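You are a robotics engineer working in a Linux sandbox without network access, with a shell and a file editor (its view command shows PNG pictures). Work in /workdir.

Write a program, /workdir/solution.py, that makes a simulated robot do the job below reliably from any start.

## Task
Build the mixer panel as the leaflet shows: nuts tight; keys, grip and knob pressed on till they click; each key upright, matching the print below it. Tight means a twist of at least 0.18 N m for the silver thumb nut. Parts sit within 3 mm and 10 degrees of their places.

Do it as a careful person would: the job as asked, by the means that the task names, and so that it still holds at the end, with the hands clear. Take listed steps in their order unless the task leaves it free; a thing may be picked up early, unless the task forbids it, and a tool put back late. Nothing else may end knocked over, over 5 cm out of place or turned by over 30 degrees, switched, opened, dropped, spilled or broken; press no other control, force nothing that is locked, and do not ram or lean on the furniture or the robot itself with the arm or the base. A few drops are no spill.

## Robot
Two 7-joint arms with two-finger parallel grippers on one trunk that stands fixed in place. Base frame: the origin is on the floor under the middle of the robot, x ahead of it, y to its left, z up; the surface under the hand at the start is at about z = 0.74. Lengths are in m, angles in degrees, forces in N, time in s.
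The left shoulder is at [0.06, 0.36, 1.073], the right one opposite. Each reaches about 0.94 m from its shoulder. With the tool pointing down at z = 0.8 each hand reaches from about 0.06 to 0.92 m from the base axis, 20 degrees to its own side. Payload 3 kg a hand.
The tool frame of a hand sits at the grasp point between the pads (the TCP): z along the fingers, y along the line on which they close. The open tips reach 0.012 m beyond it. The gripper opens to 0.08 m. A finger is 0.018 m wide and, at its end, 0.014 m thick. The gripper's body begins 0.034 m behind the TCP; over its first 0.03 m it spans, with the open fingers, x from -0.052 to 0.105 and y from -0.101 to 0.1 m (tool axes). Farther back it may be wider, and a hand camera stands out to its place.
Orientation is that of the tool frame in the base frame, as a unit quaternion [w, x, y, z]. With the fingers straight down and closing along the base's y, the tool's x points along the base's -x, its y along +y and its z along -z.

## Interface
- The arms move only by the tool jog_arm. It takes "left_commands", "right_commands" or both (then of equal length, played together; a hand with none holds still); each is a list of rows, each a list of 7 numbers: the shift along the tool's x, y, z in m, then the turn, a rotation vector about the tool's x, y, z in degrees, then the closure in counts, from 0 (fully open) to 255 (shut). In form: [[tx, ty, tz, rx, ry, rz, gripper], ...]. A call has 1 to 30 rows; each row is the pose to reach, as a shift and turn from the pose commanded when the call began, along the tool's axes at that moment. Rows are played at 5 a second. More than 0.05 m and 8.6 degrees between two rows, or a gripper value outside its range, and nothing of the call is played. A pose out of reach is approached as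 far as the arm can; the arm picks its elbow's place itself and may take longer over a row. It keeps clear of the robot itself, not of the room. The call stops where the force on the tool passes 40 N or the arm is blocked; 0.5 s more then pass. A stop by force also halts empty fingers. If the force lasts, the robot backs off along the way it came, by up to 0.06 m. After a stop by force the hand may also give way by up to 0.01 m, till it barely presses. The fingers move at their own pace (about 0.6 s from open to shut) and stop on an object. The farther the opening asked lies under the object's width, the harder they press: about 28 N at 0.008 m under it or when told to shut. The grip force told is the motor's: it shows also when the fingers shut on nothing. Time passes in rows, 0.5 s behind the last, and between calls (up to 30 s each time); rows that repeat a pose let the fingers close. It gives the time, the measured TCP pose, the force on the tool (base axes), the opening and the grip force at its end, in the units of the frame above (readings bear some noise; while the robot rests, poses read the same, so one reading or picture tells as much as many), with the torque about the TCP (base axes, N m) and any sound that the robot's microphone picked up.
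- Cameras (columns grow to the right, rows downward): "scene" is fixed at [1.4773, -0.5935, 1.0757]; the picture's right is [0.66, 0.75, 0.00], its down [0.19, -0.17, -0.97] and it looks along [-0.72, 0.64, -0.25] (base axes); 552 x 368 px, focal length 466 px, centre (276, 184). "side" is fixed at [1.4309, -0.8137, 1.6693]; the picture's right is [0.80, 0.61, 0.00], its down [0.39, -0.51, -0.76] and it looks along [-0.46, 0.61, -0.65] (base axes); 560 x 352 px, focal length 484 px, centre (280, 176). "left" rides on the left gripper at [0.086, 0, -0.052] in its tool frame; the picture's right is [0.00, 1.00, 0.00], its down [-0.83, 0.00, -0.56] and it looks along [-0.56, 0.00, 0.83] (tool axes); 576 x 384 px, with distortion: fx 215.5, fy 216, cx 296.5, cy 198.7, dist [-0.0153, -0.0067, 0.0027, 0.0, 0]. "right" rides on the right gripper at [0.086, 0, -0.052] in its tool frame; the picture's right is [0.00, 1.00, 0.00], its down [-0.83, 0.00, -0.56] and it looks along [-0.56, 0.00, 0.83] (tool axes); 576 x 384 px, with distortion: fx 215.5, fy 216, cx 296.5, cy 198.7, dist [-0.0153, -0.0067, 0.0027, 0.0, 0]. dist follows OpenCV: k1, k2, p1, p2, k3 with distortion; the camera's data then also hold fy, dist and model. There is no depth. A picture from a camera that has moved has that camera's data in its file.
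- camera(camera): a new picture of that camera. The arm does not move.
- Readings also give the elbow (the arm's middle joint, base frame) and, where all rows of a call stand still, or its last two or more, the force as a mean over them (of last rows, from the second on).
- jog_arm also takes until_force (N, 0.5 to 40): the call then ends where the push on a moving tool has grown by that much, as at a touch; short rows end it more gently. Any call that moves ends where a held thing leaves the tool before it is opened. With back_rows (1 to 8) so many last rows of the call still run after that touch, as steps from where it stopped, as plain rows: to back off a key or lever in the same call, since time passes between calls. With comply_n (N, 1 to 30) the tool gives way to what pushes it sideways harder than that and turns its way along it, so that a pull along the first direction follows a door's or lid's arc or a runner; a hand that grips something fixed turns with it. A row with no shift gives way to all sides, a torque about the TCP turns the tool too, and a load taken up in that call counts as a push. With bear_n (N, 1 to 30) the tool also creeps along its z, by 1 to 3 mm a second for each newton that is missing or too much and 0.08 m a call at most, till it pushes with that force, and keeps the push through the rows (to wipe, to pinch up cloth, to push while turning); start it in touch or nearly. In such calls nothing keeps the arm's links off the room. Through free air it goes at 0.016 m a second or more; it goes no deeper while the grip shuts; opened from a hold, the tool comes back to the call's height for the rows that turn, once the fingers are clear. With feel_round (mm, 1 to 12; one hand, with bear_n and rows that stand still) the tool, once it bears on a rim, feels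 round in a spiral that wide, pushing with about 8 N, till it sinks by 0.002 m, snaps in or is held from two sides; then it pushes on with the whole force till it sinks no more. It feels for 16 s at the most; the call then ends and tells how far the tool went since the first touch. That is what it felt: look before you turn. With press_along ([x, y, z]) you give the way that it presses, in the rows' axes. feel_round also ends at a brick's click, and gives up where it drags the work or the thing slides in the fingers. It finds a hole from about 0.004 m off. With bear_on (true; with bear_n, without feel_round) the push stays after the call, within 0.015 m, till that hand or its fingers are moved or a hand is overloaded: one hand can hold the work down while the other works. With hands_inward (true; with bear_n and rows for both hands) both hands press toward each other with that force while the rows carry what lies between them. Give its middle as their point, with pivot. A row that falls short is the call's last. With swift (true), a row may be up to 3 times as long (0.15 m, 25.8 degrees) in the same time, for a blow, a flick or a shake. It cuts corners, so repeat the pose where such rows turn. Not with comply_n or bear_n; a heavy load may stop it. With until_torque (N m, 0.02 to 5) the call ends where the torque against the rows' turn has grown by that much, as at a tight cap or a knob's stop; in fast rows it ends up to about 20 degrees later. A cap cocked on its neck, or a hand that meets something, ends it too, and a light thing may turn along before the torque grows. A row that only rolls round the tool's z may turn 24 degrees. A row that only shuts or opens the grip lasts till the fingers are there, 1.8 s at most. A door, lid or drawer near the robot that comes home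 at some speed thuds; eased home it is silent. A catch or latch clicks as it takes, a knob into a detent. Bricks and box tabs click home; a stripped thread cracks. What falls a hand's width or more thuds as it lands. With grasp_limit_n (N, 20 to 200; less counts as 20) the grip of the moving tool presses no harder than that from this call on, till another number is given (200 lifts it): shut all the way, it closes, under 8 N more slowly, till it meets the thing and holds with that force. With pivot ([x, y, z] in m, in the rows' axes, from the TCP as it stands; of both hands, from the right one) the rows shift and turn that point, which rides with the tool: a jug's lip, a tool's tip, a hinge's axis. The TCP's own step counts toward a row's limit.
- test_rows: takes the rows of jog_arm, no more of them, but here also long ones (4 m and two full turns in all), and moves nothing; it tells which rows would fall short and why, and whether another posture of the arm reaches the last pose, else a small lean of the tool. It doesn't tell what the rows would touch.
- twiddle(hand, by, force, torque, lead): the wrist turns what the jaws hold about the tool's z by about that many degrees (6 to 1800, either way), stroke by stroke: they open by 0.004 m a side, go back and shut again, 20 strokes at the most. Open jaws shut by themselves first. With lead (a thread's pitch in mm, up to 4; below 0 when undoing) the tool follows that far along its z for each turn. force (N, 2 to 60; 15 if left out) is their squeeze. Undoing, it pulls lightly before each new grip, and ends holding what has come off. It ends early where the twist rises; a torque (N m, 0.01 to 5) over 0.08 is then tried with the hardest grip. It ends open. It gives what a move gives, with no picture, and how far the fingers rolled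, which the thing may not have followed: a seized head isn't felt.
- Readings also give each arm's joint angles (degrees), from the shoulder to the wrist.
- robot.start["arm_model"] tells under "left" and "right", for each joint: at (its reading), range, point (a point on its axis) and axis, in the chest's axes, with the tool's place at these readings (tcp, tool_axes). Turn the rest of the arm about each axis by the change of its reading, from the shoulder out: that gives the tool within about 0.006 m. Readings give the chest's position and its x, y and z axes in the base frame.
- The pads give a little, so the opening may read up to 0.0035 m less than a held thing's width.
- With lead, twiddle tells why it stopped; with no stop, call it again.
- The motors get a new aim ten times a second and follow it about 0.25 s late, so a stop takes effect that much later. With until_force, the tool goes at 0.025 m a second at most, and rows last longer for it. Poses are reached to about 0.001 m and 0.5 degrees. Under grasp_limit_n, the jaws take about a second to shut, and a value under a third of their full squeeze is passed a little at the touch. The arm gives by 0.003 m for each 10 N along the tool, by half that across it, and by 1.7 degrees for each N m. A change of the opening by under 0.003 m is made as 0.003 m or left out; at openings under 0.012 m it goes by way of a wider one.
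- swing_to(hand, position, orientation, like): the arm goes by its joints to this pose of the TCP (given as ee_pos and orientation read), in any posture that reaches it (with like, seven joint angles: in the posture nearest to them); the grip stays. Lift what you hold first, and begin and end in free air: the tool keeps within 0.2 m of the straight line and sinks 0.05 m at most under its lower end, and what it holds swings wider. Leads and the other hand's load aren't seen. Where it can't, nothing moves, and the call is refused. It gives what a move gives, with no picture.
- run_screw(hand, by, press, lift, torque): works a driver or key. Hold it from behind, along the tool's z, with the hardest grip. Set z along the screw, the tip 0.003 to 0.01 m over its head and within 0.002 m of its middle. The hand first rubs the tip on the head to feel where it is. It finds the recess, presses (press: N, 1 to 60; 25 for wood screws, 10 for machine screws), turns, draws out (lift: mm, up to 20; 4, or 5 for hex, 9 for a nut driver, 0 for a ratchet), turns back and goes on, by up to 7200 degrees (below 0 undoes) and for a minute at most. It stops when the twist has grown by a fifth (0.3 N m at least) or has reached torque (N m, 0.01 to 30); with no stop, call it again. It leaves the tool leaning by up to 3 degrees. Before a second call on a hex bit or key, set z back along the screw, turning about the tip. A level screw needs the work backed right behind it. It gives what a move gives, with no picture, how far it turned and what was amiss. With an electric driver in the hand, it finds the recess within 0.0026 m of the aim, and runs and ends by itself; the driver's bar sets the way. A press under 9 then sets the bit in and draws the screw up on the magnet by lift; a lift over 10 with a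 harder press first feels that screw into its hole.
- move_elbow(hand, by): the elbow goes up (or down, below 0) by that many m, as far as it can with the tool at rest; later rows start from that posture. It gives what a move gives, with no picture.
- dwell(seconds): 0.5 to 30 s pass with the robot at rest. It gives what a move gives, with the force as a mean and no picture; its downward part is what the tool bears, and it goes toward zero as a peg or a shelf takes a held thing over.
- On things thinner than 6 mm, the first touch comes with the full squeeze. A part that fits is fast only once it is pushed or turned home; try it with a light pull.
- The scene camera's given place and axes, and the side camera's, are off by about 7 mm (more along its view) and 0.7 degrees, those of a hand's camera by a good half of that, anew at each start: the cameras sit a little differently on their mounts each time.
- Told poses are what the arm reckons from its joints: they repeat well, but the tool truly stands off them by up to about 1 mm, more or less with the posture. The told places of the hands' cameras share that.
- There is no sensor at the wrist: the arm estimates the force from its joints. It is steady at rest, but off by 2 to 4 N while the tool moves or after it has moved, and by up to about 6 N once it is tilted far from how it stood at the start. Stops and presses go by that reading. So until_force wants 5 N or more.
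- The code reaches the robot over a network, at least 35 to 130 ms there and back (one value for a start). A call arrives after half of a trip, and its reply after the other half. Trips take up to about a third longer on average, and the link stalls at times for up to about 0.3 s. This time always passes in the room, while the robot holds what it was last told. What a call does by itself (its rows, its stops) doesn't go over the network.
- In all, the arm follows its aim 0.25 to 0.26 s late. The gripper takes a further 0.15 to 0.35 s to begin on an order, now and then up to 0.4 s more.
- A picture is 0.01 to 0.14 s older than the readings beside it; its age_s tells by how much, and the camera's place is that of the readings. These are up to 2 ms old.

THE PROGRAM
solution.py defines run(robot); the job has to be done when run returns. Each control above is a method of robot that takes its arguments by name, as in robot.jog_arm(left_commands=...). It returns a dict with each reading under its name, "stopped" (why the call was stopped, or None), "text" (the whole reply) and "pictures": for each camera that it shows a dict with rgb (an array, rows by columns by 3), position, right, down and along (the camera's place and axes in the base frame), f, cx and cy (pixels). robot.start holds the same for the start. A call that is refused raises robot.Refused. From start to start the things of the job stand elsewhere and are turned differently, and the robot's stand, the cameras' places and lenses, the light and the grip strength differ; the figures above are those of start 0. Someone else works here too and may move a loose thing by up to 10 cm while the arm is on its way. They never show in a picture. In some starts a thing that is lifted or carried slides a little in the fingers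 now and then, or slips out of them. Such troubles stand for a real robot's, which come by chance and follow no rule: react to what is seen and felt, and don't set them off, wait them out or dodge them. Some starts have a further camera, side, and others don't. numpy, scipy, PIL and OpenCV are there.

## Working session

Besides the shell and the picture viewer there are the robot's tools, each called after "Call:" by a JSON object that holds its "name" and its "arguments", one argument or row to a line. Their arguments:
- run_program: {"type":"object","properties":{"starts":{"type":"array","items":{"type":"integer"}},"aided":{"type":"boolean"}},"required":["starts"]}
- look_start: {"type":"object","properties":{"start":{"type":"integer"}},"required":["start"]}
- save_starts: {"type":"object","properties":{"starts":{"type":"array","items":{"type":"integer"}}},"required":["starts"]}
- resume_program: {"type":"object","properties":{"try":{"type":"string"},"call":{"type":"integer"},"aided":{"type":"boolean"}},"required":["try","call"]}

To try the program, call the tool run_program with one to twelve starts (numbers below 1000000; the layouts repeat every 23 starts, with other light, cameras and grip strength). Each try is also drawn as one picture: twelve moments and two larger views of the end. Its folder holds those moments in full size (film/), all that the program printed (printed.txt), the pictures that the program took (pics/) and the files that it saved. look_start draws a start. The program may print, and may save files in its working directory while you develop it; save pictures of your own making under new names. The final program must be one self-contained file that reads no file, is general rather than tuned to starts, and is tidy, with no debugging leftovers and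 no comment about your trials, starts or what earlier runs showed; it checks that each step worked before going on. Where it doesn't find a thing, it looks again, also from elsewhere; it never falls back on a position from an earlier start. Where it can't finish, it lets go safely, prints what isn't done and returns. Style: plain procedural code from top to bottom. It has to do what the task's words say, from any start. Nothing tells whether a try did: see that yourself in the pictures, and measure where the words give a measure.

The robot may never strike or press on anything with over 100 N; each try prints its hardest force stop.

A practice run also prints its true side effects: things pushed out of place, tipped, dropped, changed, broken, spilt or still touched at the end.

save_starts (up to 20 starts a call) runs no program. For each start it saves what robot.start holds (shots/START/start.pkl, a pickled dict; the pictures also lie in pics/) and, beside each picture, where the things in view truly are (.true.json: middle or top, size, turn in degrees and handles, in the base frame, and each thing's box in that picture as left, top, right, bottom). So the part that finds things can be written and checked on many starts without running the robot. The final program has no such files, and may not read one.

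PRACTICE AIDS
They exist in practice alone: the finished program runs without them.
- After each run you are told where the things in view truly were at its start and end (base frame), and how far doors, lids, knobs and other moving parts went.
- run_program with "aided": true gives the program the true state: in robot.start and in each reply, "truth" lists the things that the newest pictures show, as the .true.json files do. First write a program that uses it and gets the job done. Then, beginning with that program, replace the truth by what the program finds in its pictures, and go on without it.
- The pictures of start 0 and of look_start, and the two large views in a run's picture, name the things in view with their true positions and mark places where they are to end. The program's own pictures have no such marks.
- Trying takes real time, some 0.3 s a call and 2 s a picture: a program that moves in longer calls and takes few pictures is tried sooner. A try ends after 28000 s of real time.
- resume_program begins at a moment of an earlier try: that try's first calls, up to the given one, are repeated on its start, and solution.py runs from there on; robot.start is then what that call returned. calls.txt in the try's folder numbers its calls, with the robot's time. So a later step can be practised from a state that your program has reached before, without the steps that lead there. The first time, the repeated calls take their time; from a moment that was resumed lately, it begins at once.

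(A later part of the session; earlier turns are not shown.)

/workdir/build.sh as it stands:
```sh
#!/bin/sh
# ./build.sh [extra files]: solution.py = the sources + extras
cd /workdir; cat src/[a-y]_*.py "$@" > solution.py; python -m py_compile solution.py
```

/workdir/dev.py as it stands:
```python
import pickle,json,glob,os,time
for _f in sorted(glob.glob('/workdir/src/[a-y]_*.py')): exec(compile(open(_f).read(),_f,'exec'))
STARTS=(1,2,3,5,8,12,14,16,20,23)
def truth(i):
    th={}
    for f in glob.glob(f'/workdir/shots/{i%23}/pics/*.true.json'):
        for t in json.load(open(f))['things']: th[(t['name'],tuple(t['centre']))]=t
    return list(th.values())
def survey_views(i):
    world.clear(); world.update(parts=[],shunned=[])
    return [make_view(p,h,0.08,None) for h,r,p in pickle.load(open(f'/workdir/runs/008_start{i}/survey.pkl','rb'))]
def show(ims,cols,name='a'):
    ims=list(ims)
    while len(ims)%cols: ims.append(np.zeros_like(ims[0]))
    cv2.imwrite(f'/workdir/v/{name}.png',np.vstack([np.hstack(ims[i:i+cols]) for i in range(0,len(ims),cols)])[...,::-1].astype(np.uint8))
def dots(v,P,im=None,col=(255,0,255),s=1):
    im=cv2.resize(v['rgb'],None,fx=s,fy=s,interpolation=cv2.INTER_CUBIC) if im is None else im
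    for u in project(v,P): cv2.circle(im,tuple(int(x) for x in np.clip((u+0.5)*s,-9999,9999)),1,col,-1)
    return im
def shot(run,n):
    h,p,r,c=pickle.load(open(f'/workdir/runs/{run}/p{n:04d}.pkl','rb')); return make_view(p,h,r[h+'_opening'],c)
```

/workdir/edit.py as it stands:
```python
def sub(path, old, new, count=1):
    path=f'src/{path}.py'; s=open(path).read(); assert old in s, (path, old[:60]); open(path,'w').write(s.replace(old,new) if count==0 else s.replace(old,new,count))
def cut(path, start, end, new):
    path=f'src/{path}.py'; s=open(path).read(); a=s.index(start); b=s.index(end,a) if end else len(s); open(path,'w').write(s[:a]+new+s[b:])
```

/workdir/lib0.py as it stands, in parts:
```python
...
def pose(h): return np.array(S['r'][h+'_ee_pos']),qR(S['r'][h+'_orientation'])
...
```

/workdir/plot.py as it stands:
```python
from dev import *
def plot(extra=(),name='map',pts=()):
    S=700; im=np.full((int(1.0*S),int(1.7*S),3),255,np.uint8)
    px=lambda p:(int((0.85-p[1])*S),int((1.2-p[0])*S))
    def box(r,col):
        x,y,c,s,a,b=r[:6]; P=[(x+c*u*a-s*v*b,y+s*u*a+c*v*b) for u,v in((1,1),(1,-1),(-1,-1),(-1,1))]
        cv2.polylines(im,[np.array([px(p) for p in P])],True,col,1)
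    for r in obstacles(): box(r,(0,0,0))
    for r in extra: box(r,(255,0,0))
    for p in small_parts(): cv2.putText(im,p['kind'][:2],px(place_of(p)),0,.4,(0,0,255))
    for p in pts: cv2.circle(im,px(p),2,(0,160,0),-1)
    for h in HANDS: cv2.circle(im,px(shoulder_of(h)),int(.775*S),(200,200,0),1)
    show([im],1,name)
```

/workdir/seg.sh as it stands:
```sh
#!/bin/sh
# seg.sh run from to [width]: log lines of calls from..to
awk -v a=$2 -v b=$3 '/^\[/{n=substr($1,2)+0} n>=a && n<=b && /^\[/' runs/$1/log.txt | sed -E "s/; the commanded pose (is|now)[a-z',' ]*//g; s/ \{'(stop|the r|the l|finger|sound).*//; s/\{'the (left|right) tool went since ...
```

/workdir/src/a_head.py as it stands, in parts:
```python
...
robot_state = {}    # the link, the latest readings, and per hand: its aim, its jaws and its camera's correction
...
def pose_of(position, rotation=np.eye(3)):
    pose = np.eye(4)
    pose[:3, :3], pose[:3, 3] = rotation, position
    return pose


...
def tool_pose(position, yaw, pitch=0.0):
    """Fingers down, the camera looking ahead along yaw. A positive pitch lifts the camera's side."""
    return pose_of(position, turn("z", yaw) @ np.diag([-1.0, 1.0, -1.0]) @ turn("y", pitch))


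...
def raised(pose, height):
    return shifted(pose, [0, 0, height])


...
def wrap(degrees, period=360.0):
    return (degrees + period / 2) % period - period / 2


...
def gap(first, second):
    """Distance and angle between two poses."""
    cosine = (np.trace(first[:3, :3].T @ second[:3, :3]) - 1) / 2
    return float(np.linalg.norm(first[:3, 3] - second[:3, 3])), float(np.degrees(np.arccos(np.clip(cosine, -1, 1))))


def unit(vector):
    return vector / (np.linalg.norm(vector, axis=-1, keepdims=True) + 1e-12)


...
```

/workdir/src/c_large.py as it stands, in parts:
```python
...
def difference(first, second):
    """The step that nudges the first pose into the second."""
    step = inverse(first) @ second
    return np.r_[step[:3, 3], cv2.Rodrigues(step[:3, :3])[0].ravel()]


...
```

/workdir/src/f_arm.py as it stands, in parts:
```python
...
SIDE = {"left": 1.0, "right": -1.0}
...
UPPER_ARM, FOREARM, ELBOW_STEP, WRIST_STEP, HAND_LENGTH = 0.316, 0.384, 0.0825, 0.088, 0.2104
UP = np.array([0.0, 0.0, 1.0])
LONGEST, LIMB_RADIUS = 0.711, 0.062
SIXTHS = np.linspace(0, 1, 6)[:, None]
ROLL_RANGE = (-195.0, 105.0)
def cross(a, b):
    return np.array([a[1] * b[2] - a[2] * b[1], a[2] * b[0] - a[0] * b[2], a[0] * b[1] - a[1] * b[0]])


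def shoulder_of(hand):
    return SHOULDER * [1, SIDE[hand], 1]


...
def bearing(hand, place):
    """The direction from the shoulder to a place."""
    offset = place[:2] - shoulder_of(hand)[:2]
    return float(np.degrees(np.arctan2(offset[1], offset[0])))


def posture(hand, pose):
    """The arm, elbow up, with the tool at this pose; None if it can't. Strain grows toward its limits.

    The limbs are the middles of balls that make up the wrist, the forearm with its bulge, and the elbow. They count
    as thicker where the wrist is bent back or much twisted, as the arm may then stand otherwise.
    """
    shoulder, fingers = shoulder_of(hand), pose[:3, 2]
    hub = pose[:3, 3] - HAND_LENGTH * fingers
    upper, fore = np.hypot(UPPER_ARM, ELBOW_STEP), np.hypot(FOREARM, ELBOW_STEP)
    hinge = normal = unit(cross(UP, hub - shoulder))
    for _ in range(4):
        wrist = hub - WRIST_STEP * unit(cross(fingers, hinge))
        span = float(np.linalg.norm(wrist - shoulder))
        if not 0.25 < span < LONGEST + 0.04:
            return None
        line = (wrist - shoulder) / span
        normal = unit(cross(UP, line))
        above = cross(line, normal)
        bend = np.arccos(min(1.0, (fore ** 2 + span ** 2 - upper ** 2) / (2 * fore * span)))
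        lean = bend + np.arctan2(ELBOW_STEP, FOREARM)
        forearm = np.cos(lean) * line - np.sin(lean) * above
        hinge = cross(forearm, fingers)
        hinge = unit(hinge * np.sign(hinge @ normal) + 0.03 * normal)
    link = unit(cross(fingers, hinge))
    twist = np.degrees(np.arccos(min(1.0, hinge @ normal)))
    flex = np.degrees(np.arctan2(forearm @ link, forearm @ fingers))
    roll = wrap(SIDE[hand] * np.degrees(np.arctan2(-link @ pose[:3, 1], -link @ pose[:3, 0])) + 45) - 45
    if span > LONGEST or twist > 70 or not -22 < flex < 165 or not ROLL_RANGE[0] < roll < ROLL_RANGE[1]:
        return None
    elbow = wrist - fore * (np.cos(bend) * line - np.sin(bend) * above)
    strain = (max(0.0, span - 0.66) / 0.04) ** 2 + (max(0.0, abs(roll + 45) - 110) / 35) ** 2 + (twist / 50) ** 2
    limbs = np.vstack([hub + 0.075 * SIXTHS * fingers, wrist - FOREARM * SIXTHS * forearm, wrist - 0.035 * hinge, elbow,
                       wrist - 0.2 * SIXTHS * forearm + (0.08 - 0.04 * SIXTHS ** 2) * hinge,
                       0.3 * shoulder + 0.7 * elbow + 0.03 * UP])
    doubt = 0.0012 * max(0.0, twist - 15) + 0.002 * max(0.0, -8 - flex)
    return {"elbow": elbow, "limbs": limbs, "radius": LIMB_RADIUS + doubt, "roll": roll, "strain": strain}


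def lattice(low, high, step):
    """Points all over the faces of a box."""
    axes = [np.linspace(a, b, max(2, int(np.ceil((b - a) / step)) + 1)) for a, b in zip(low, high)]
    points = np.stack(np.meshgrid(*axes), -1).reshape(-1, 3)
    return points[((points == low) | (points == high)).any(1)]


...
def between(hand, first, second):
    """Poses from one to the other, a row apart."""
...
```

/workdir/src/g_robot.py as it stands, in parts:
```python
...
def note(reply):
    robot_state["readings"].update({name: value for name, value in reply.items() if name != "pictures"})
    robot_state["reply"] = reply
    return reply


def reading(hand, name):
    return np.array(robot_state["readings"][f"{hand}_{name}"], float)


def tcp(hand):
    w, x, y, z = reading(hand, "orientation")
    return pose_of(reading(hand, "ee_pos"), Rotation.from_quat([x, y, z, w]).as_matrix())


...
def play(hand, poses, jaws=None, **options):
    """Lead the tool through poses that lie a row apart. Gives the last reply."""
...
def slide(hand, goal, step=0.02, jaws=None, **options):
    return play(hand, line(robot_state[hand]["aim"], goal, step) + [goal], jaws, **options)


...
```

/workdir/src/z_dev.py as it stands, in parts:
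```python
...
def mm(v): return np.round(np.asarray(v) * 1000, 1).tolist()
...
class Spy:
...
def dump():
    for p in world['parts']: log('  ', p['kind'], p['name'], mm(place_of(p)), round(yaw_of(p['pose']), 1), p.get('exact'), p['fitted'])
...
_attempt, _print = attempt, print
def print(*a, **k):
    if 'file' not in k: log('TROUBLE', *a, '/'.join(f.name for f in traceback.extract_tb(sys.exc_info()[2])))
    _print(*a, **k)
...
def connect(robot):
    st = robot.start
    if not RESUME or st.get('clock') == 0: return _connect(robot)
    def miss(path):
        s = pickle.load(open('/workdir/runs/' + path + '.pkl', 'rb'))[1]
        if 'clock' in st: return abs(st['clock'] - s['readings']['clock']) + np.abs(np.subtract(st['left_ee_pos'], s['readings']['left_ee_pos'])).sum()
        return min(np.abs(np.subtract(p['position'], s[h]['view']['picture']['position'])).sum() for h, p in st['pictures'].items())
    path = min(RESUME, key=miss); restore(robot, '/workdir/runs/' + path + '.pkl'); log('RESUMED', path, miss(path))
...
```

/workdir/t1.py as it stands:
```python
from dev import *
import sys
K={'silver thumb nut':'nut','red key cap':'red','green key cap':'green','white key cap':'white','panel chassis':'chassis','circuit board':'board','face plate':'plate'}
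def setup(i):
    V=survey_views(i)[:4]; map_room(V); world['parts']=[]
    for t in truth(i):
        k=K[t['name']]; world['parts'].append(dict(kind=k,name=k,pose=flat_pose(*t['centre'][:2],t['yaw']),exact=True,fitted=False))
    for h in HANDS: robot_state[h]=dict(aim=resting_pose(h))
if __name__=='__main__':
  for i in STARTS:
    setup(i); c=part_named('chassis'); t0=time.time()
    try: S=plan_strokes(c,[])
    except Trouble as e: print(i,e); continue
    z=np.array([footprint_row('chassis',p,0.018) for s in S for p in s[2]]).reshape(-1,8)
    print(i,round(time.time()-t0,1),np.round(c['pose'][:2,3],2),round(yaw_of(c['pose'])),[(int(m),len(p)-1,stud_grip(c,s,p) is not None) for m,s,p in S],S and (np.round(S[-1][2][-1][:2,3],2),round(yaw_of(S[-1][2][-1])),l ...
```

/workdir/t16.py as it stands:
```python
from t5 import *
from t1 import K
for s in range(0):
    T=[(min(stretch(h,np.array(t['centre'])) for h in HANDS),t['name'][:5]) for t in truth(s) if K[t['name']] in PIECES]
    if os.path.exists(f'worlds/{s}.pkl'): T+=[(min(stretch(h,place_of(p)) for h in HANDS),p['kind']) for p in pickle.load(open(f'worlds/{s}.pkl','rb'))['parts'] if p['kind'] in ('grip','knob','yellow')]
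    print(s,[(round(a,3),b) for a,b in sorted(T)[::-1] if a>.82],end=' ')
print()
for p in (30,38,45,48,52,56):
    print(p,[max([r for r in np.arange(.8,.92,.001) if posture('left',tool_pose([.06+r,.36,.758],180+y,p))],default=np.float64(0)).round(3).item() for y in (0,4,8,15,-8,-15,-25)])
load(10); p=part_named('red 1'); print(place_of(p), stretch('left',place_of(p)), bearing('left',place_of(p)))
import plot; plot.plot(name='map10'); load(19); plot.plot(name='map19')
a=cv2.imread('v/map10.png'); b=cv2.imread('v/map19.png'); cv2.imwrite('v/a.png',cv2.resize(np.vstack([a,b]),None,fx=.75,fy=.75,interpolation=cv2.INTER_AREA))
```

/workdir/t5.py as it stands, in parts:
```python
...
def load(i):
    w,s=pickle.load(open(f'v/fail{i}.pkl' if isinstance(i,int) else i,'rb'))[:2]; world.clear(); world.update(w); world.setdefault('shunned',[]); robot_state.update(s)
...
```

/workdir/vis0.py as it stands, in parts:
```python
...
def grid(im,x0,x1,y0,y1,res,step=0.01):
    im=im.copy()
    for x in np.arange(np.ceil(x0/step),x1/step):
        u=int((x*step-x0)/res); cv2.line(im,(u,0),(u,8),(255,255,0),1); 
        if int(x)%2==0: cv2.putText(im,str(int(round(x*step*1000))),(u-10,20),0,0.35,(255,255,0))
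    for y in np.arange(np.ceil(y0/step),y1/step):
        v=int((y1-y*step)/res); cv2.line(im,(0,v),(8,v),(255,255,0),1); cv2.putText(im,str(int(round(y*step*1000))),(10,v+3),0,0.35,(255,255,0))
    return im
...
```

```bash
cd /workdir && python3 t16.py
```

```text
30 [0.87, 0.869, 0.869, 0.867, 0.869, 0.0, 0.0]
38 [0.88, 0.879, 0.879, 0.876, 0.833, 0.0, 0.0]
45 [0.884, 0.881, 0.864, 0.857, 0.854, 0.827, 0.838]
48 [0.884, 0.866, 0.877, 0.866, 0.864, 0.839, 0.854]
52 [0.883, 0.876, 0.86, 0.0, 0.883, 0.848, 0.81]
56 [0.881, 0.855, 0.0, 0.0, 0.882, 0.857, 0.0]
[0.889 0.057 0.748] 0.8826380911789383 -20.07738852485932
```

View /workdir/v/a.png

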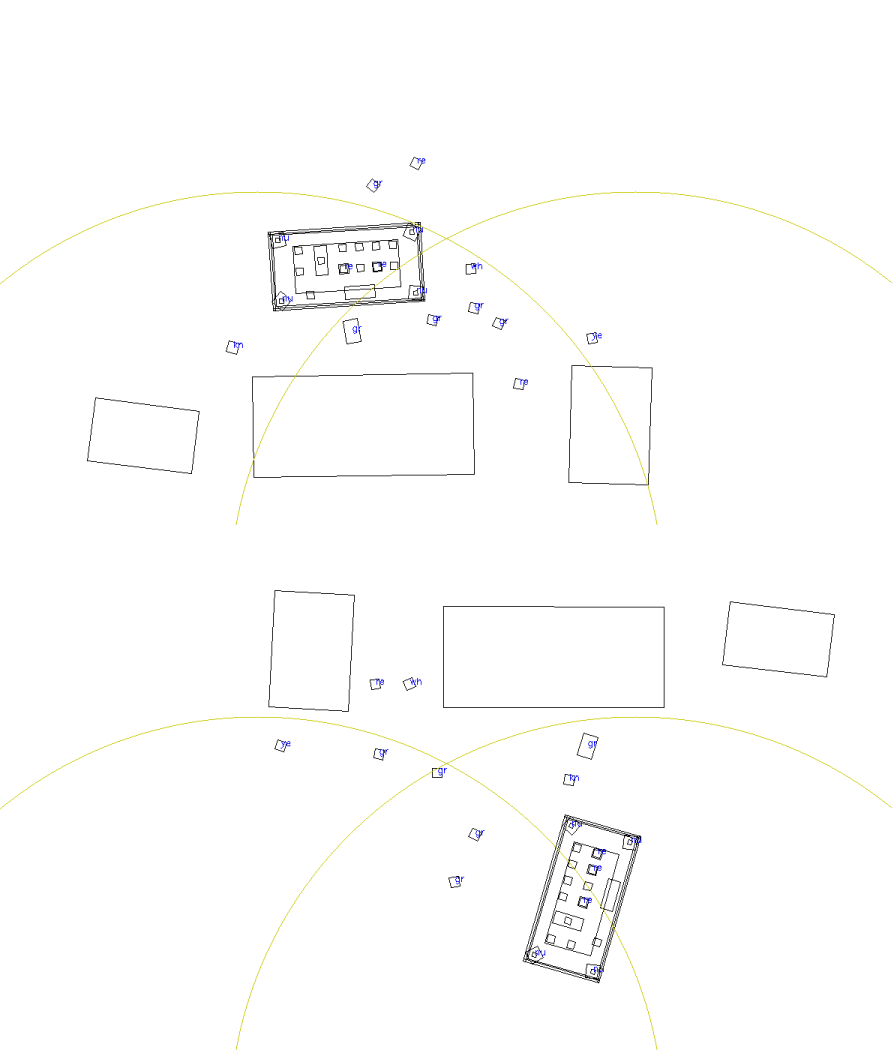

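```bash
cd /workdir && grep -n "FIXTURES =" -A3 src/c_large.py; cat > t17.py <<'E'
from dev import *
import glob
rows=[]
for f in sorted(glob.glob('runs/02[01]_start*/p0*.pkl')):
    h,pic,r,c=pickle.load(open(f,'rb'))
    w,x,y,z=r[h+'_orientation']
    rows.append((f,h,pose_of(r[h+'_ee_pos'],Rotation.from_quat([x,y,z,w]).as_matrix()),np.array(r[h+'_joint angles']),np.array(r[h+'_elbow'])))
pickle.dump(rows,open('v/postures.pkl','wb'))
print(len(rows))
D=[]
for f,h,T,q,e in rows:
    a=posture(h,T)
    if a: D.append((np.linalg.norm(a['elbow']-e),*q))
D=np.array(D); print(len(D),np.percentile(D[:,0],[10,50,75,90,97,100]).round(3))
print(np.percentile(D[:,1:],[1,10,50,90,99],axis=0).round(0))
E
python3 t17.py; grep -h -A1 move_elbow runs/021_start{10,13}/log.txt | cut -c1-330 | head -12;  grep -c move_elbow runs/021_start*/log.txt; ./seg.sh 021_start10 100 112 200;  ./seg.sh 021_start13 86 91 200; ./seg.sh 021_start6 482 487 200
```

```text
131:FIXTURES = {"pale": (0.096, 0.21, 0.265, 0.555), "red": (0.111, 0.076, 0.086, 0.0), "tan": (0.1, 0.06, 0.084, 0.0)}
132-
133-
134-def spot_table(shares):
2007
2007 [0.002 0.019 0.037 0.049 0.062 0.201]
[[ -43.  -28.  -31.   53.  -42.   14. -171.]
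 [  -9.   -1.  -17.   66.  -18.   30. -128.]
 [  15.   37.    1.   92.    0.   52.    3.]
 [  35.   57.   20.  132.   16.   85.   43.]
 [  53.   65.   33.  162.   51.   96.   82.]]
[32 68s] move_elbow left 0 calibrate/look_from/travel {'by': 0.029980639137135334} [774.4, 453.1, 851.5] F [0.6, -0.3, -0.6] o 0.0802 0.2  
       
--
[53 114s] move_elbow left 0 find_front/look_from/travel {'by': 0.02087218403673541} [808.7, 230.2, 827.9] F [-1.3, -0.1, 0.4] o 0.0802 0.0  
       
--
[145 320s] move_elbow left 0 inspect/look_from/travel {'by': 0.01940926321924641} [663.1, -110.4, 877.8] F [-1.3, -0.4, 0.8] o 0.0802 0.0  {'hardest press of base, trunk or arm so far': '45 N', 'stops so far': 1}
       hardest press of base, trunk or arm so far: 45 N | stops so far: 1
--
[190 406s] move_elbow left 0 examine/look_from/travel {'by': 0.01} [486.7, 111.5, 840.3] F [0.7, 0.6, -1.1] o 0.0802 0.0  {'hardest press of base, trunk or arm so far': '45 N', 'stops so far': 1}
       hardest press of base, trunk or arm so far: 45 N | stops so far: 1
--
runs/021_start0/log.txt:14
runs/021_start10/log.txt:7
runs/021_start13/log.txt:14
runs/021_start15/log.txt:12
runs/021_start19/log.txt:35
runs/021_start4/log.txt:10
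runs/021_start6/log.txt:16
runs/021_start8/log.txt:9
[100 220s] left 15 inspect_panel/look_from/travel  [739.1, 189.4, 827.2] F [-0.3, -0.2, -0.6] o 0.0802 0.1  
[101 224s] camera left fit_flat/inspect_panel/look_from/look
[101 224s] >> measure_large ('chassis', '[710.6, 190.5, 740.0] y84.3 t0.0') 2.3s
[101 224s] >> measure_panel [710.6, 190.5, 740.0] y84.3 t0.0 2.3s
[102 224s] left 12 inspect/look_from/travel  [657.6, -160.6, 882.5] F [-0.5, 0.7, -0.2] o 0.0802 0.1  
[103 229s] camera left take/inspect/look_from/look
[103 229s] >> measure_large ('board', '[657.0, -150.9, 740.0] y14.4 t0.0') 1.3s
[104 229s] left 4 g/take/travel  [703.6, -144.3, 788.9] F [0.1, 0.0, 0.6] o 0.0353 0.1  
[105 232s] left 8 g/take/slide {'until_force': 14} [706.7, -144.8, 779.8] F [-0.5, 0.9, 0.5] o 0.0353 0.0 STOP r6: the arm was blocked (forearm on something outside){'the left forearm leant on somethi
[105 232s] LEANT [23.4, 76.3, 29.0, 46.2, -25.8, 53.3, -32.2] [0.3419, 0.194, 1.078] [0.08, 0.609, 0.787, -0.056]
[105 233s] TROUBLE something is in the way at the board fit_flat/take
[106 233s] left 6 free_hand/slide  [707.0, -144.5, 819.9] F [-0.1, 0.8, 1.0] o 0.0353 0.1 
[106 233s] LEANT [22.3, 71.3, 29.6, 49.8, -25.1, 55.2, -31.6] [0.3431, 0.1999, 1.106] [0.079, 0.609, 0.787, -0.056]
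[107 235s] left 15 search/overview/travel  [739.4, 220.7, 1120.3] F [-1.3, 0.5, 2.1] o 0.0802 0.0  {'hardest press of base, trunk or arm so far': '45 N', 'stops so far': 1}
[108 239s] camera left g/search/overview/look
[109 239s] left 8 search/overview/travel  [519.5, 330.6, 1120.2] F [0.5, 0.5, -0.1] o 0.0802 0.0  {'hardest press of base, trunk or arm so far': '45 N', 'stops so far': 1}
[110 241s] camera left g/search/overview/look
[111 241s] left 6 overview/travel/travel  [499.8, 500.2, 1100.2] F [-1.1, 0.3, 1.2] o 0.0802 0.0  {'hardest press of base, trunk or arm so far': '45 N', 'stops so far': 1}
[112 243s] right 12 search/overview/travel  [740.3, -220.2, 1120.3] F [0.1, -0.5, -1.5] o 0.0802 0.1  {'hardest press of base, trunk or arm so far': '45 N', 'stops so far': 1}
[86 194s] left 4 inspect/look_from/travel  [438.7, 171.6, 839.9] F [1.5, -0.3, 0.1] o 0.0802 0.1  
[87 197s] camera left take/inspect/look_from/look
[87 197s] >> measure_small ('nut', '[485.5, 187.4, 740.0] y0.2 t0.0') 0.2s
[88 197s] left 6 g/take/travel  [483.1, 186.9, 788.8] F [1.0, 0.5, -0.3] o 0.046 0.1  
[89 199s] left 8 g/take/slide {'until_force': 14} [483.8, 187.0, 769.6] F [-0.1, -1.2, 0.3] o 0.046 0.1 STOP r6: the arm was blocked{'the left forearm leant on something, up to 15 N': '', 'stops so fa
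[89 199s] LEANT [4.1, 24.3, 14.0, 142.4, -22.0, 15.2, -125.7] [0.261, 0.325, 1.328] [-0.001, 0.99, 0.139, -0.003]
[89 201s] TROUBLE something is in the way at the nut place_chassis/bring_chassis/set_aside/carry_to_table/take
[90 201s] left 6 free_hand/slide  [483.9, 186.9, 809.5] F [0.3, -0.1, 0.0] o 0.046 0.1 
[91 202s] left 22 search/overview/travel  [738.6, 221.0, 1121.1] F [0.9, 2.1, -0.6] o 0.0802 0.1 
[482 1624s] left 3 g/take/set_jaws  [384.7, -257.0, 758.4] F [0.0, 0.2, -2.2] o 0.0234 30.2  
[483 1626s] left 5 g/take/slide  [384.8, -256.6, 787.7] F [-0.1, 0.6, -2.3] o 0.0234 30.0  
[483 1628s] >> take ('green 3', 'left', 24, (7.9), [-0.2, -0.5, -0.9, 4.7, 5.6, -0.4]) 34.3s
[484 1628s] left 29 g/put_down/travel  [573.7, -228.5, 785.0] F [0.4, -0.7, 1.3] o 0.0234 30.0  
[485 1634s] left 9 put_down/lower {'until_force': 8} [573.3, -228.6, 759.2] F [0.6, -0.8, 1.3] o 0.0234 30.4 
[485 1634s] LEANT [57.2, 60.0, -8.9, 81.9, 16.7, 15.1, -6.0] [0.241, 0.103, 1.1596] [0.191, 0.375, 0.903, -0.083]
[485 1637s] >> lower 0.8 3.2s
[486 1637s] left 3 put_down/let_go/set_jaws  [573.3, -228.6, 759.2] F [0.7, -0.8, 1.4] o 0.0344 0.1  
[487 1638s] left 4 put_down/let_go/slide  [572.9, -228.4, 793.9] F [-0.3, 1.1, 1.0] o 0.0344 0.1  
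[487 1640s] >> put_down ('green 3', '[574.5, -230.1, 740.0] y-105.2 t0.0') 14.3s
```

```bash
cd /workdir && cat > t18.py <<'E'
from dev import *
rows=pickle.load(open('v/postures.pkl','rb'))
X=[]
for f,h,T,q,e in rows:
    a=posture(h,T); s=shoulder_of(h); hub=T[:3,3]-HAND_LENGTH*T[:3,2]
    n=unit(cross(UP,a['limbs'][6]-s))
    X.append((SIDE[h]*(e-a['elbow'])@n, SIDE[h]*bearing(h,hub), a['roll'], np.linalg.norm(a['limbs'][6]-s), SIDE[h]*T[:3,2]@n, q[1],q[0],q[2],q[4],q[6], int(f[-8:-4]), SIDE[h]))
X=np.array(X)
import matplotlib; matplotlib.use('Agg'); import matplotlib.pyplot as P
fig,ax=P.subplots(2,4,figsize=(16,8))
for a,k,n in zip(ax.flat,(1,2,3,4,5,7,10,6),'bearing roll span lateral q2 q3 call q1'.split()):
    a.scatter(X[:,k],X[:,0],s=4,c=X[:,11]); a.set_title(n); a.set_ylim(-.1,.1); a.grid()
P.tight_layout(); P.savefig('v/a.png',dpi=80)
E
python3 t18.py
```

```text
Traceback (most recent call last):
  File "/workdir/t18.py", line 9, in <module>
    import matplotlib; matplotlib.use('Agg'); import matplotlib.pyplot as P
    ^^^^^^^^^^^^^^^^^
ModuleNotFoundError: No module named 'matplotlib'
```

View /workdir/v/a.png

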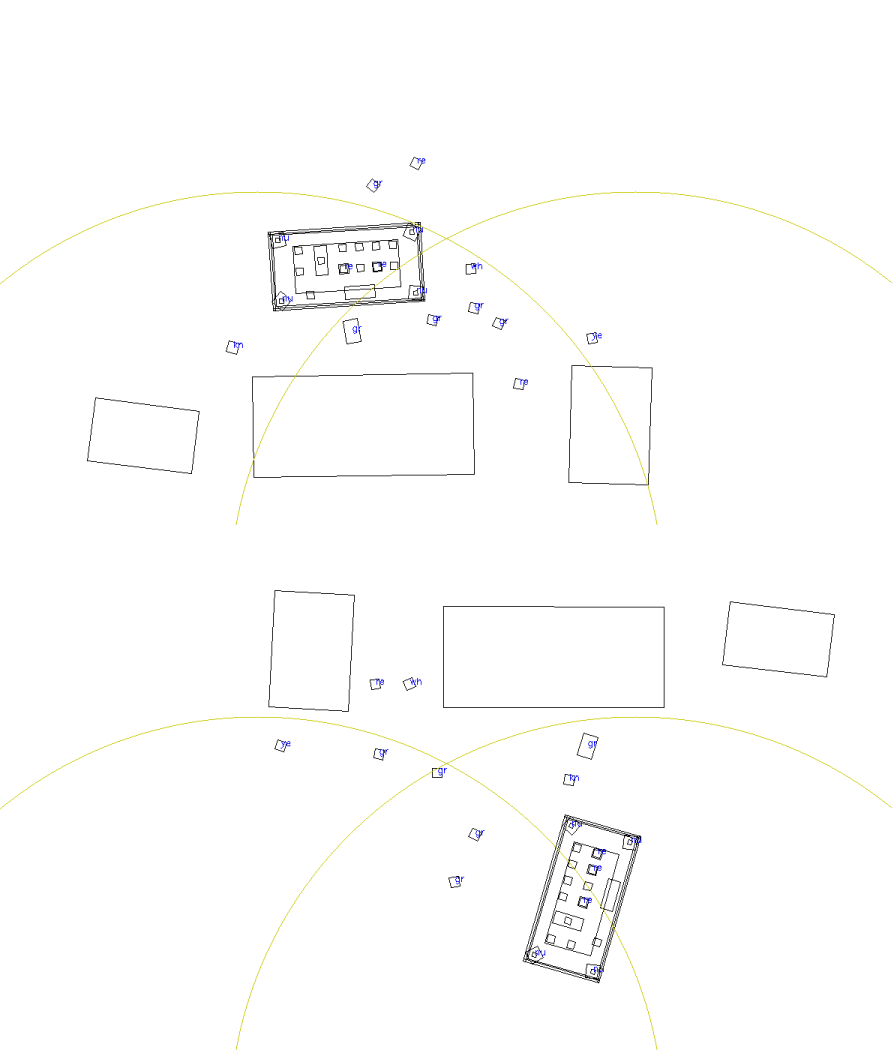

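```bash
cd /workdir && sed -i '/^import matplotlib/,$d' t18.py && cat >> t18.py <<'E'
for k,n in zip((1,2,3,4,5,10,11),'bearing roll span lateral q2 call side'.split()):
    o=np.argsort(X[:,k]); print(n,[(round(float(np.median(X[c,k])),2),int(1e3*np.median(X[c,0])),int(1e3*X[c,0].std())) for c in np.array_split(o,7)])
for f in ('021_start13','021_start10'):
    print([ (int(x[10]),'LR'[int(x[11]<0)],int(1e3*x[0])) for x,r in zip(X,rows) if f in r[0]][:70])
E
python3 t18.py
```

```text
bearing [(-39.39, 16, 29), (-28.81, 3, 25), (-22.04, 5, 28), (-14.29, 0, 27), (-9.76, -2, 29), (-3.09, 0, 21), (8.37, -7, 33)]
roll [(-148.25, 35, 29), (-73.61, 14, 26), (-25.46, 3, 27), (2.8, 0, 18), (11.23, 0, 23), (23.05, -7, 25), (58.95, -22, 28)]
span [(0.42, 1, 31), (0.52, 1, 32), (0.55, 0, 25), (0.61, 2, 32), (0.65, -3, 30), (0.67, 0, 22), (0.68, 3, 25)]
lateral [(-0.13, 0, 29), (-0.01, 0, 16), (-0.0, 4, 29), (-0.0, 2, 30), (0.0, 3, 31), (0.0, 0, 28), (0.17, 5, 33)]
q2 [(-0.8, 0, 21), (22.2, 10, 29), (29.3, 3, 27), (37.0, 1, 32), (44.3, 2, 31), (51.0, -6, 29), (58.8, 5, 27)]
call [(23.0, -1, 25), (72.0, 0, 25), (163.0, 0, 23), (256.0, 2, 27), (383.0, 9, 30), (510.0, 7, 31), (650.0, 1, 33)]
side [(-1.0, 0, 29), (-1.0, 0, 30), (-1.0, 1, 27), (-1.0, 0, 25), (1.0, 3, 28), (1.0, 0, 31), (1.0, 0, 29)]
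[(4, 'L', 3), (6, 'L', 0), (8, 'R', 5), (10, 'R', 0), (13, 'R', 45), (15, 'R', -14), (17, 'R', 0), (19, 'R', -45), (21, 'R', -46), (23, 'R', -58), (27, 'L', -2), (29, 'L', -8), (31, 'L', -41), (33, 'L', -46), (36, 'L', -38), (38, 'L', -22), (40, 'L', -2), (42, 'L', 0), (45, 'R', -16), (47, 'R', 1), (50, 'L', -1), (52, 'L', 19), (54, 'L', 31), (56, 'L', 16), (66, 'L', 27), (69, 'R', -32), (82, 'L', 9), (85, 'L', 55), (87, 'L', 37), (92, 'L', 1), (94, 'L', 0), (97, 'R', -21), (99, 'R', 0), (102, 'L', 2), (105, 'L', 41), (110, 'L', -3), (112, 'L', 0), (115, 'R', -20), (117, 'R', 1), (120, 'L', -6), (122, 'L', 13), (132, 'L', 14), (134, 'L', 3), (137, 'R', 1), (149, 'R', -9), (151, 'R', -13), (153, 'R', -1), (165, 'L', 3), (173, 'L', -10), (176, 'R', -22), (178, 'R', 20), (180, 'R', -10), (188, 'R', 23), (196, 'R', 36), (199, 'L', -39), (201, 'L', 29), (203, 'L', -24), (211, 'L', 49), (219, 'L', -3), (221, 'L', -13), (223, 'L', -34), (241, 'L', 8), (243, 'L', 23), (269, 'R', 44), (271, 'R', 22), (296, 'L', -4), (298, 'L', 26), (300, 'L', 14), (323, 'L', 45), (326, 'R', 31)]
[(4, 'L', 6), (6, 'L', 0), (8, 'R', 7), (10, 'R', 0), (13, 'R', 52), (15, 'R', 19), (17, 'R', -5), (19, 'R', -9), (21, 'R', -31), (23, 'R', -46), (26, 'L', 25), (28, 'L', -2), (30, 'L', -32), (33, 'L', -43), (35, 'L', -3), (37, 'L', -19), (39, 'L', 7), (41, 'L', 0), (44, 'R', -35), (46, 'R', 1), (49, 'L', 13), (51, 'L', 18), (54, 'L', 36), (56, 'L', 49), (64, 'L', 48), (67, 'R', -46), (69, 'R', -38), (75, 'R', -52), (77, 'R', -46), (79, 'R', -13), (89, 'R', -5), (101, 'L', 39), (103, 'L', 36), (108, 'L', 22), (110, 'L', 0), (113, 'R', -7), (115, 'R', 0), (117, 'R', -21), (119, 'R', -15), (121, 'R', -9), (132, 'R', 37), (143, 'L', 36), (146, 'L', 35), (152, 'L', -25), (158, 'L', -21), (160, 'L', -9), (162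, 'L', -5), (168, 'L', -13), (170, 'L', 24), (172, 'L', -46), (180, 'L', 25), (188, 'L', 37), (191, 'L', 41), (193, 'L', -28), (195, 'L', 37), (219, 'L', 6), (221, 'L', 4), (223, 'L', 1), (225, 'L', -12), (250, 'L', 49), (252, 'L', -6), (254, 'L', -13), (275, 'L', 53), (277, 'L', 15), (279, 'L', -4), (303, 'L', 37), (305, 'L', -44), (307, 'L', -46), (315, 'L', 10), (324, 'L', 14)]
```

```bash
cd /workdir && cat > x7.py <<'E'


def dev(h, tag):
    T = tcp(h); a = posture(h, T); e = reading(h, 'elbow'); s = shoulder_of(h)
    n = unit(cross(UP, T[:3, 3] - HAND_LENGTH * T[:3, 2] - s))
    _print(tag, 'off', mm(gap(T, robot_state[h]['aim'])[0]), 'sw', round(1e3 * (e - s) @ n), 'model', a and round(1e3 * (a['elbow'] - s) @ n), 'z', mm(e[2]), a and mm(a['elbow'][2]), reading(h, 'joint angles').round().astype(int).tolist())
def go(h, P): return play(h, between(h, robot_state[h]['aim'], P) + [P])
def run(robot):
    robot = Spy(robot); connect(robot); h = 'left'
    for x, y, z, yaw, pitch in ((0.5, 0.3, 1.12, 0, 0), (0.5, 0.3, 1.12, -130, 0), (0.5, 0.3, 1.12, 60, 0), (0.75, 0.3, 1.05, -120, 10), (0.45, 0.5, 0.9, 20, 0), (0.45, 0.5, 0.9, -120, 0)):
        P = tool_pose([x, y, z], yaw, pitch); go(h, P); dev(h, f'go {x} {yaw}')
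        play(h, [P] * 10); dev(h, '  still')
        slide(h, raised(P, 0.03), 0.005); dev(h, '  up')
        note(robot.move_elbow(hand=h, by=0.01)); dev(h, '  elbow .01')
        note(robot.move_elbow(hand=h, by=0.05)); dev(h, '  elbow .05')
        slide(h, P, 0.005); dev(h, '  down')
    go(h, tool_pose([0.6, 0.3, 1.1], 0)); go(h, tool_pose([0.7, 0.36, 1.1], 180, 45))
    for yaw, pitch in ((180, 45), (170, 45), (195, 45), (160, 45), (180, 52), (170, 52), (180, 38), (165, 38)):
        out = []
        for r in np.arange(0.875, 0.90, 0.003):
            s = difference(robot_state[h]['aim'], tool_pose([0.06 + r * np.cos(-0.35), 0.36 + r * np.sin(-0.35), 0.758], yaw - 20, pitch))
            t = robot.test_rows(left_commands=[[*map(float, s[:3]), *map(float, np.degrees(s[3:])), 0]])['text']
            if 'short' in t: break
        _print(yaw, pitch, round(r, 3), t[:230])
E
./build.sh src/z_dev.py x7.py && grep -n "def difference" -A4 src/b_camera.py
```

```text
(no output)
```

Call:
{"name": "run_program", "arguments": {
  "starts": [4]
}}

```text
start 4: the program ran to its end; ended at 94 s after 90 calls; force stops 0; side effects: none; picture: runs/022_start4/film.png
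truly, at the start (base frame, m): panel chassis middle [0.506, -0.232, 0.76], turned 177.0 degrees; circuit board middle [0.518, 0.089, 0.763], turned 104.0 degrees; face plate middle [0.679, -0.664, 0.752], turned -82.0 degrees; silver thumb nut middle [0.678, -0.354, 0.748], turned -18.0 degrees; silver thumb nut middle [0.619, -0.351, 0.748], turned 152.0 degrees; silver thumb nut middle [0.497, -0.428, 0.748], turned -134.0 degrees; silver thumb nut middle [0.781, -0.364, 0.748], turned -54.0 degrees; red key cap middle [0.751, 0.075, 0.748], turned -149.0 degrees; red key cap middle [0.702, 0.319, 0.748], turned -34.0 degrees; red key cap middle [0.795, -0.199, 0.748], turned 82.0 degrees; red key cap middle [0.777, 0.294, 0.748], turned -88.0 degrees; green key cap middle [0.696, -0.257, 0.748], turned 10.0 degrees; green key cap middle [0.746, -0.111, 0.748], turned -139.0 degrees; green key cap middle [0.838, 0.134, 0.748], turned -138.0 degrees; green key cap middle [0.833, -0.007, 0.748], turned -163.0 degrees; white key cap middle [0.796, 0.032, 0.748], turned -180.0 degrees
truly, at the end (base frame, m): panel chassis middle [0.506, -0.232, 0.76], turned 177.0 degrees; circuit board middle [0.518, 0.089, 0.763], turned 104.0 degrees; face plate middle [0.679, -0.664, 0.752], turned -82.0 degrees; silver thumb nut middle [0.678, -0.354, 0.748], turned -18.0 degrees; silver thumb nut middle [0.619, -0.351, 0.748], turned 152.0 degrees; silver thumb nut middle [0.497, -0.428, 0.748], turned -134.0 degrees; silver thumb nut middle [0.781, -0.364, 0.748], turned -54.0 degrees; red key cap middle [0.751, 0.075, 0.748], turned -149.0 degrees; red key cap middle [0.702, 0.319, 0.748], turned -34.0 degrees; red key cap middle [0.795, -0.199, 0.748], turned 82.0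 degrees; red key cap middle [0.777, 0.294, 0.748], turned -88.0 degrees; green key cap middle [0.696, -0.257, 0.748], turned 10.0 degrees; green key cap middle [0.746, -0.111, 0.748], turned -139.0 degrees; green key cap middle [0.838, 0.134, 0.748], turned -138.0 degrees; green key cap middle [0.833, -0.007, 0.748], turned -163.0 degrees; white key cap middle [0.796, 0.032, 0.748], turned -180.0 degrees
off 0.4 sw 12 model 2 z 1330.2 1331.2 [2, 23, 7, 86, -13, 67, -107]
  elbow .05 off 0.4 sw 12 model 2 z 1331.0 1331.2 [2, 23, 7, 86, -13, 67, -107]
  down off 0.6 sw 13 model 2 z 1326.8 1327.9 [1, 24, 7, 89, -14, 63, -106]
go 0.45 20 off 0.2 sw 5 model 0 z 1394.2 1394.9 [-10, -4, -10, 154, -2, 31, 2]
  still off 0.5 sw 5 model 0 z 1394.2 1394.9 [-10, -4, -10, 154, -2, 31, 2]
  up off 0.9 sw 10 model 0 z 1397.8 1398.3 [-10, -9, -10, 153, -3, 36, 2]
  elbow .01 off 0.7 sw 10 model 0 z 1397.8 1398.3 [-10, -9, -10, 153, -3, 36, 2]
  elbow .05 off 0.8 sw 10 model 0 z 1397.8 1398.3 [-10, -9, -10, 153, -3, 36, 2]
  down off 0.4 sw 5 model 0 z 1394.2 1394.9 [-10, -4, -10, 154, -2, 31, 1]
go 0.45 -120 off 0.2 sw 9 model 0 z 1393.9 1394.8 [-2, -4, -18, 153, -3, 31, -138]
  still off 0.3 sw 9 model 0 z 1393.9 1394.8 [-2, -4, -18, 153, -3, 31, -138]
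  up off 0.5 sw 16 model 0 z 1398.0 1398.2 [-2, -9, -18, 152, -5, 37, -136]
  elbow .01 off 0.4 sw 16 model 0 z 1398.0 1398.2 [-2, -9, -18, 152, -5, 37, -136]
  elbow .05 off 0.4 sw 16 model 0 z 1398.0 1398.2 [-2, -9, -18, 152, -5, 37, -136]
  down off 0.8 sw 9 model 0 z 1394.0 1394.9 [-2, -4, -18, 153, -3, 31, -138]
180 45 0.893 left hand would fall short: row 1 (row 1: the arm is stretched; short by 0.004 m and 0.0 degrees; no clear posture reaches the last pose from here)
170 45 0.893 left hand would fall short: row 1 (row 1: the arm is stretched; short by 0.004 m and 0.0 degrees; no clear posture reaches the last pose from here)
195 45 0.893 left hand would fall short: row 1 (row 1: the arm is stretched; short by 0.005 m and 0.0 degrees; no clear posture reaches the last pose from here)
160 45 0.89 left hand would fall short: row 1 (row 1: joint 2, 7 at its end (1 is at the shoulder); short by 0.004 m and 0.0 degrees; no clear posture reaches the last pose from here)
180 52 0.893 left hand would fall short: row 1 (row 1: the arm is stretched; short by 0.004 m and 0.0 degrees; no clear posture reaches the last pose from here)
170 52 0.893 left hand would fall short: row 1 (row 1: joint 2 at its end (1 is at the shoulder); short by 0.004 m and 0.0 degrees; no clear posture reaches the last pose from here)
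180 38 0.89 left hand would fall short: row 1 (row 1: the arm is stretched; short by 0.005 m and 0.0 degrees; no clear posture reaches the last pose from here)
165 38 0.887 left hand would fall short: row 1 (row 1: the arm is stretched; short by 0.004 m and 0.0 degrees; no clear posture reaches the last pose from here)
```

```bash
cd /workdir && head -26 runs/022_start4/printed.txt
```

```text
go 0.5 0 off 0.5 sw 7 model 0 z 1397.8 1398.1 [12, -20, -4, 132, -1, 68, 9]
  still off 0.2 sw 7 model 0 z 1397.8 1398.1 [12, -20, -4, 132, -1, 68, 9]
  up off 0.7 sw 7 model 0 z 1398.0 1397.7 [12, -21, -3, 129, -1, 72, 9]
  elbow .01 off 0.6 sw 7 model 0 z 1398.0 1397.7 [12, -21, -3, 129, -1, 72, 9]
  elbow .05 off 0.6 sw 7 model 0 z 1398.0 1397.7 [12, -21, -3, 129, -1, 72, 9]
  down off 0.4 sw 7 model 0 z 1398.0 1398.1 [12, -20, -3, 132, -1, 68, 9]
go 0.5 -130 off 0.4 sw 40 model 0 z 1396.2 1398.1 [29, -21, -19, 132, -8, 68, -116]
  still off 0.4 sw 40 model 0 z 1396.2 1398.1 [29, -21, -19, 132, -8, 68, -116]
  up off 0.6 sw 42 model 0 z 1394.9 1397.7 [29, -22, -19, 129, -7, 72, -116]
  elbow .01 off 0.5 sw 42 model 0 z 1394.9 1397.7 [29, -22, -19, 129, -7, 72, -116]
  elbow .05 off 0.5 sw 42 model 0 z 1394.9 1397.7 [29, -22, -19, 129, -7, 72, -116]
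  down off 0.4 sw 40 model 0 z 1395.9 1398.2 [29, -21, -19, 132, -8, 68, -116]
go 0.5 60 off 0.2 sw -8 model 0 z 1398.1 1398.1 [3, -20, 4, 132, 2, 68, 66]
  still off 0.1 sw -8 model 0 z 1398.1 1398.1 [3, -20, 4, 132, 2, 68, 66]
  up off 0.5 sw -9 model 0 z 1397.9 1397.7 [3, -21, 4, 129, 2, 72, 66]
  elbow .01 off 0.3 sw -9 model 0 z 1397.9 1397.7 [3, -21, 4, 129, 2, 72, 66]
  elbow .05 off 0.4 sw -9 model 0 z 1397.9 1397.7 [3, -21, 4, 129, 2, 72, 66]
  down off 0.6 sw -9 model 0 z 1398.1 1398.2 [3, -20, 4, 132, 2, 68, 66]
go 0.75 -120 off 0.3 sw 13 model 2 z 1326.9 1327.7 [2, 24, 7, 89, -14, 63, -107]
  still off 0.3 sw 13 model 2 z 1326.9 1327.8 [2, 24, 7, 89, -14, 63, -106]
  up off 0.4 sw 12 model 2 z 1330.9 1331.2 [2, 23, 7, 86, -13, 67, -107]
  elbow .01 off 0.4 sw 12 model 2 z 1330.2 1331.2 [2, 23, 7, 86, -13, 67, -107]
  elbow .05 off 0.4 sw 12 model 2 z 1331.0 1331.2 [2, 23, 7, 86, -13, 67, -107]
  down off 0.6 sw 13 model 2 z 1326.8 1327.9 [1, 24, 7, 89, -14, 63, -106]
go 0.45 20 off 0.2 sw 5 model 0 z 1394.2 1394.9 [-10, -4, -10, 154, -2, 31, 2]
  still off 0.5 sw 5 model 0 z 1394.2 1394.9 [-10, -4, -10, 154, -2, 31, 2]
```

```bash
cd /workdir && cp -r src bak/src_0400 && python3 - <<'E'
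from edit import *
cut('f_arm','def posture(hand, pose):','def lattice(','''def posture(hand, pose):
    """The arm, elbow up, with the tool at this pose; None if it can't. Strain grows toward its limits.

    Where the fingers lean out of the arm's plane, the forearm twists; with a straight wrist the elbow swings aside.
    The limbs are the middles of balls that make up the wrist, the forearm with its bulge, and the elbow. They count
    as thicker where the wrist is bent back or much twisted, as the arm may then stand otherwise.
    """
    shoulder, fingers = shoulder_of(hand), pose[:3, 2]
    hub = pose[:3, 3] - HAND_LENGTH * fingers
    upper, fore = np.hypot(UPPER_ARM, ELBOW_STEP), np.hypot(FOREARM, ELBOW_STEP)
    plain_link = unit(cross(fingers, cross(UP, hub - shoulder)))
    plain_hinge, twist = cross(plain_link, fingers), 0.0
    for _ in range(4):
        hinge, link = (np.array([[np.cos(twist), np.sin(twist)], [-np.sin(twist), np.cos(twist)]]) @ [plain_hinge, plain_link])
        wrist = hub - WRIST_STEP * link
        span = float(np.linalg.norm(wrist - shoulder))
        if not 0.25 < span < LONGEST + 0.04:
            return None
        line = (wrist - shoulder) / span
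        normal = unit(cross(UP, line))
        above = cross(line, normal)
        bend = np.arccos(min(0.996, (fore ** 2 + span ** 2 - upper ** 2) / (2 * fore * span)))
        lean = bend + np.arctan2(ELBOW_STEP, FOREARM)
        forearm = np.cos(lean) * line - np.sin(lean) * above
        slope, ease = forearm @ link + 0.11, (0.12 * np.sin(lean) / np.sin(bend)) ** 2
        step = np.clip((forearm @ hinge * slope + ease * twist) / (slope ** 2 + ease), -0.6, 0.6)
        if abs(step) < 0.01:
            break
        twist -= step
    swing = forearm @ hinge / (np.sin(lean) * max(0.3, normal @ hinge))
    if span > LONGEST or abs(swing) > 0.75:
        return None
    above, normal = np.array([[np.sqrt(1 - swing ** 2), swing], [-swing, np.sqrt(1 - swing ** 2)]]) @ [above, normal]
    forearm, elbow = (np.cos(lean) * line - np.sin(lean) * above, wrist - fore * (np.cos(bend) * line - np.sin(bend) * above))
    twist = SIDE[hand] * np.degrees(np.arctan2(cross(hinge, normal) @ forearm, hinge @ normal))
    flex = np.degrees(np.arctan2(forearm @ link, forearm @ fingers))
    roll = wrap(SIDE[hand] * np.degrees(np.arctan2(-link @ pose[:3, 1], -link @ pose[:3, 0])) + 45) - 45
    if abs(twist) > 70 or not -22 < flex < 165 or not ROLL_RANGE[0] < roll < ROLL_RANGE[1]:
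        return None
    strain = (max(0.0, span - 0.66) / 0.04) ** 2 + (max(0.0, abs(roll + 45) - 110) / 35) ** 2 + (twist / 50) ** 2 + (swing / 0.4) ** 2
    limbs = np.vstack([hub + 0.075 * SIXTHS * fingers, wrist - FOREARM * SIXTHS * forearm, wrist - 0.035 * hinge, elbow,
                       wrist - 0.2 * SIXTHS * forearm + (0.08 - 0.04 * SIXTHS ** 2) * hinge,
                       0.3 * shoulder + 0.7 * elbow + 0.03 * UP])
    doubt = 0.0012 * max(0.0, abs(twist) - 15) + 0.002 * max(0.0, -8 - flex)
    return {"elbow": elbow, "limbs": limbs, "radius": LIMB_RADIUS + doubt, "roll": roll, "strain": strain,
            "wrist": [twist, flex, roll], "turn": -SIDE[hand] * bearing(hand, wrist)}


''')
sub('f_arm','LONGEST, LIMB_RADIUS = 0.711','LONGEST, LIMB_RADIUS = 0.7145')
E
cat > t19.py <<'E'
from dev import *
import time
rows=pickle.load(open('v/postures.pkl','rb'))
D=[];t=time.time();bad=0
for f,h,T,q,e in rows:
    a=posture(h,T)
    if a: D.append((np.linalg.norm(a['elbow']-e),*(q[4:]-a['wrist']),q[0]+q[2]-a['turn'],q[4],a['wrist'][0],SIDE[h]))
    else: bad+=1
print((time.time()-t)/len(rows)*1e6,'us',bad)
D=np.array(D); print(np.percentile(np.abs(D[:,:5]),[50,90,99],axis=0).round(3))
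for s in (1,-1):
  S=D[(D[:,0]<.015)&(D[:,-1]==s)]; print(np.percentile(np.abs(S[:,:5]),[50,90,99],axis=0).round(3), np.corrcoef(S[:,5],S[:,6])[0,1])
for p in (30,38,45,48,52,56):
    print(p,[max([r for r in np.arange(.8,.92,.001) if posture('left',tool_pose([.06+r,.36,.758],180+y,p))],default=np.float64(0)).round(3).item() for y in (0,4,8,15,25,-8,-15,-25)])
E
python3 t19.py
```

```text
114.33709243903661 us 0
[[2.0000e-02 7.3050e+00 4.6000e-01 4.0450e+00 1.1710e+00]
 [5.0000e-02 1.8478e+01 1.9700e+00 1.0335e+01 5.1700e+00]
 [6.8000e-02 3.0581e+01 7.3140e+00 1.5829e+01 1.1232e+01]]
[[5.000e-03 1.793e+00 4.170e-01 9.690e-01 3.810e-01]
 [1.300e-02 5.134e+00 6.030e-01 2.620e+00 1.977e+00]
 [1.500e-02 7.384e+00 1.241e+00 3.735e+00 3.082e+00]] 0.9379790579732257
[[6.000e-03 2.067e+00 4.030e-01 1.134e+00 3.080e-01]
 [1.300e-02 5.002e+00 6.060e-01 2.681e+00 1.668e+00]
 [1.500e-02 6.984e+00 1.340e+00 3.719e+00 3.201e+00]] 0.9415849429156053
30 [0.873, 0.873, 0.873, 0.871, 0.866, 0.873, 0.0, 0.0]
38 [0.883, 0.883, 0.883, 0.881, 0.877, 0.883, 0.0, 0.0]
45 [0.887, 0.887, 0.887, 0.886, 0.883, 0.846, 0.83, 0.844]
48 [0.888, 0.888, 0.888, 0.887, 0.885, 0.865, 0.848, 0.859]
52 [0.887, 0.887, 0.887, 0.887, 0.0, 0.887, 0.867, 0.0]
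56 [0.885, 0.884, 0.883, 0.867, 0.0, 0.883, 0.867, 0.0]
```

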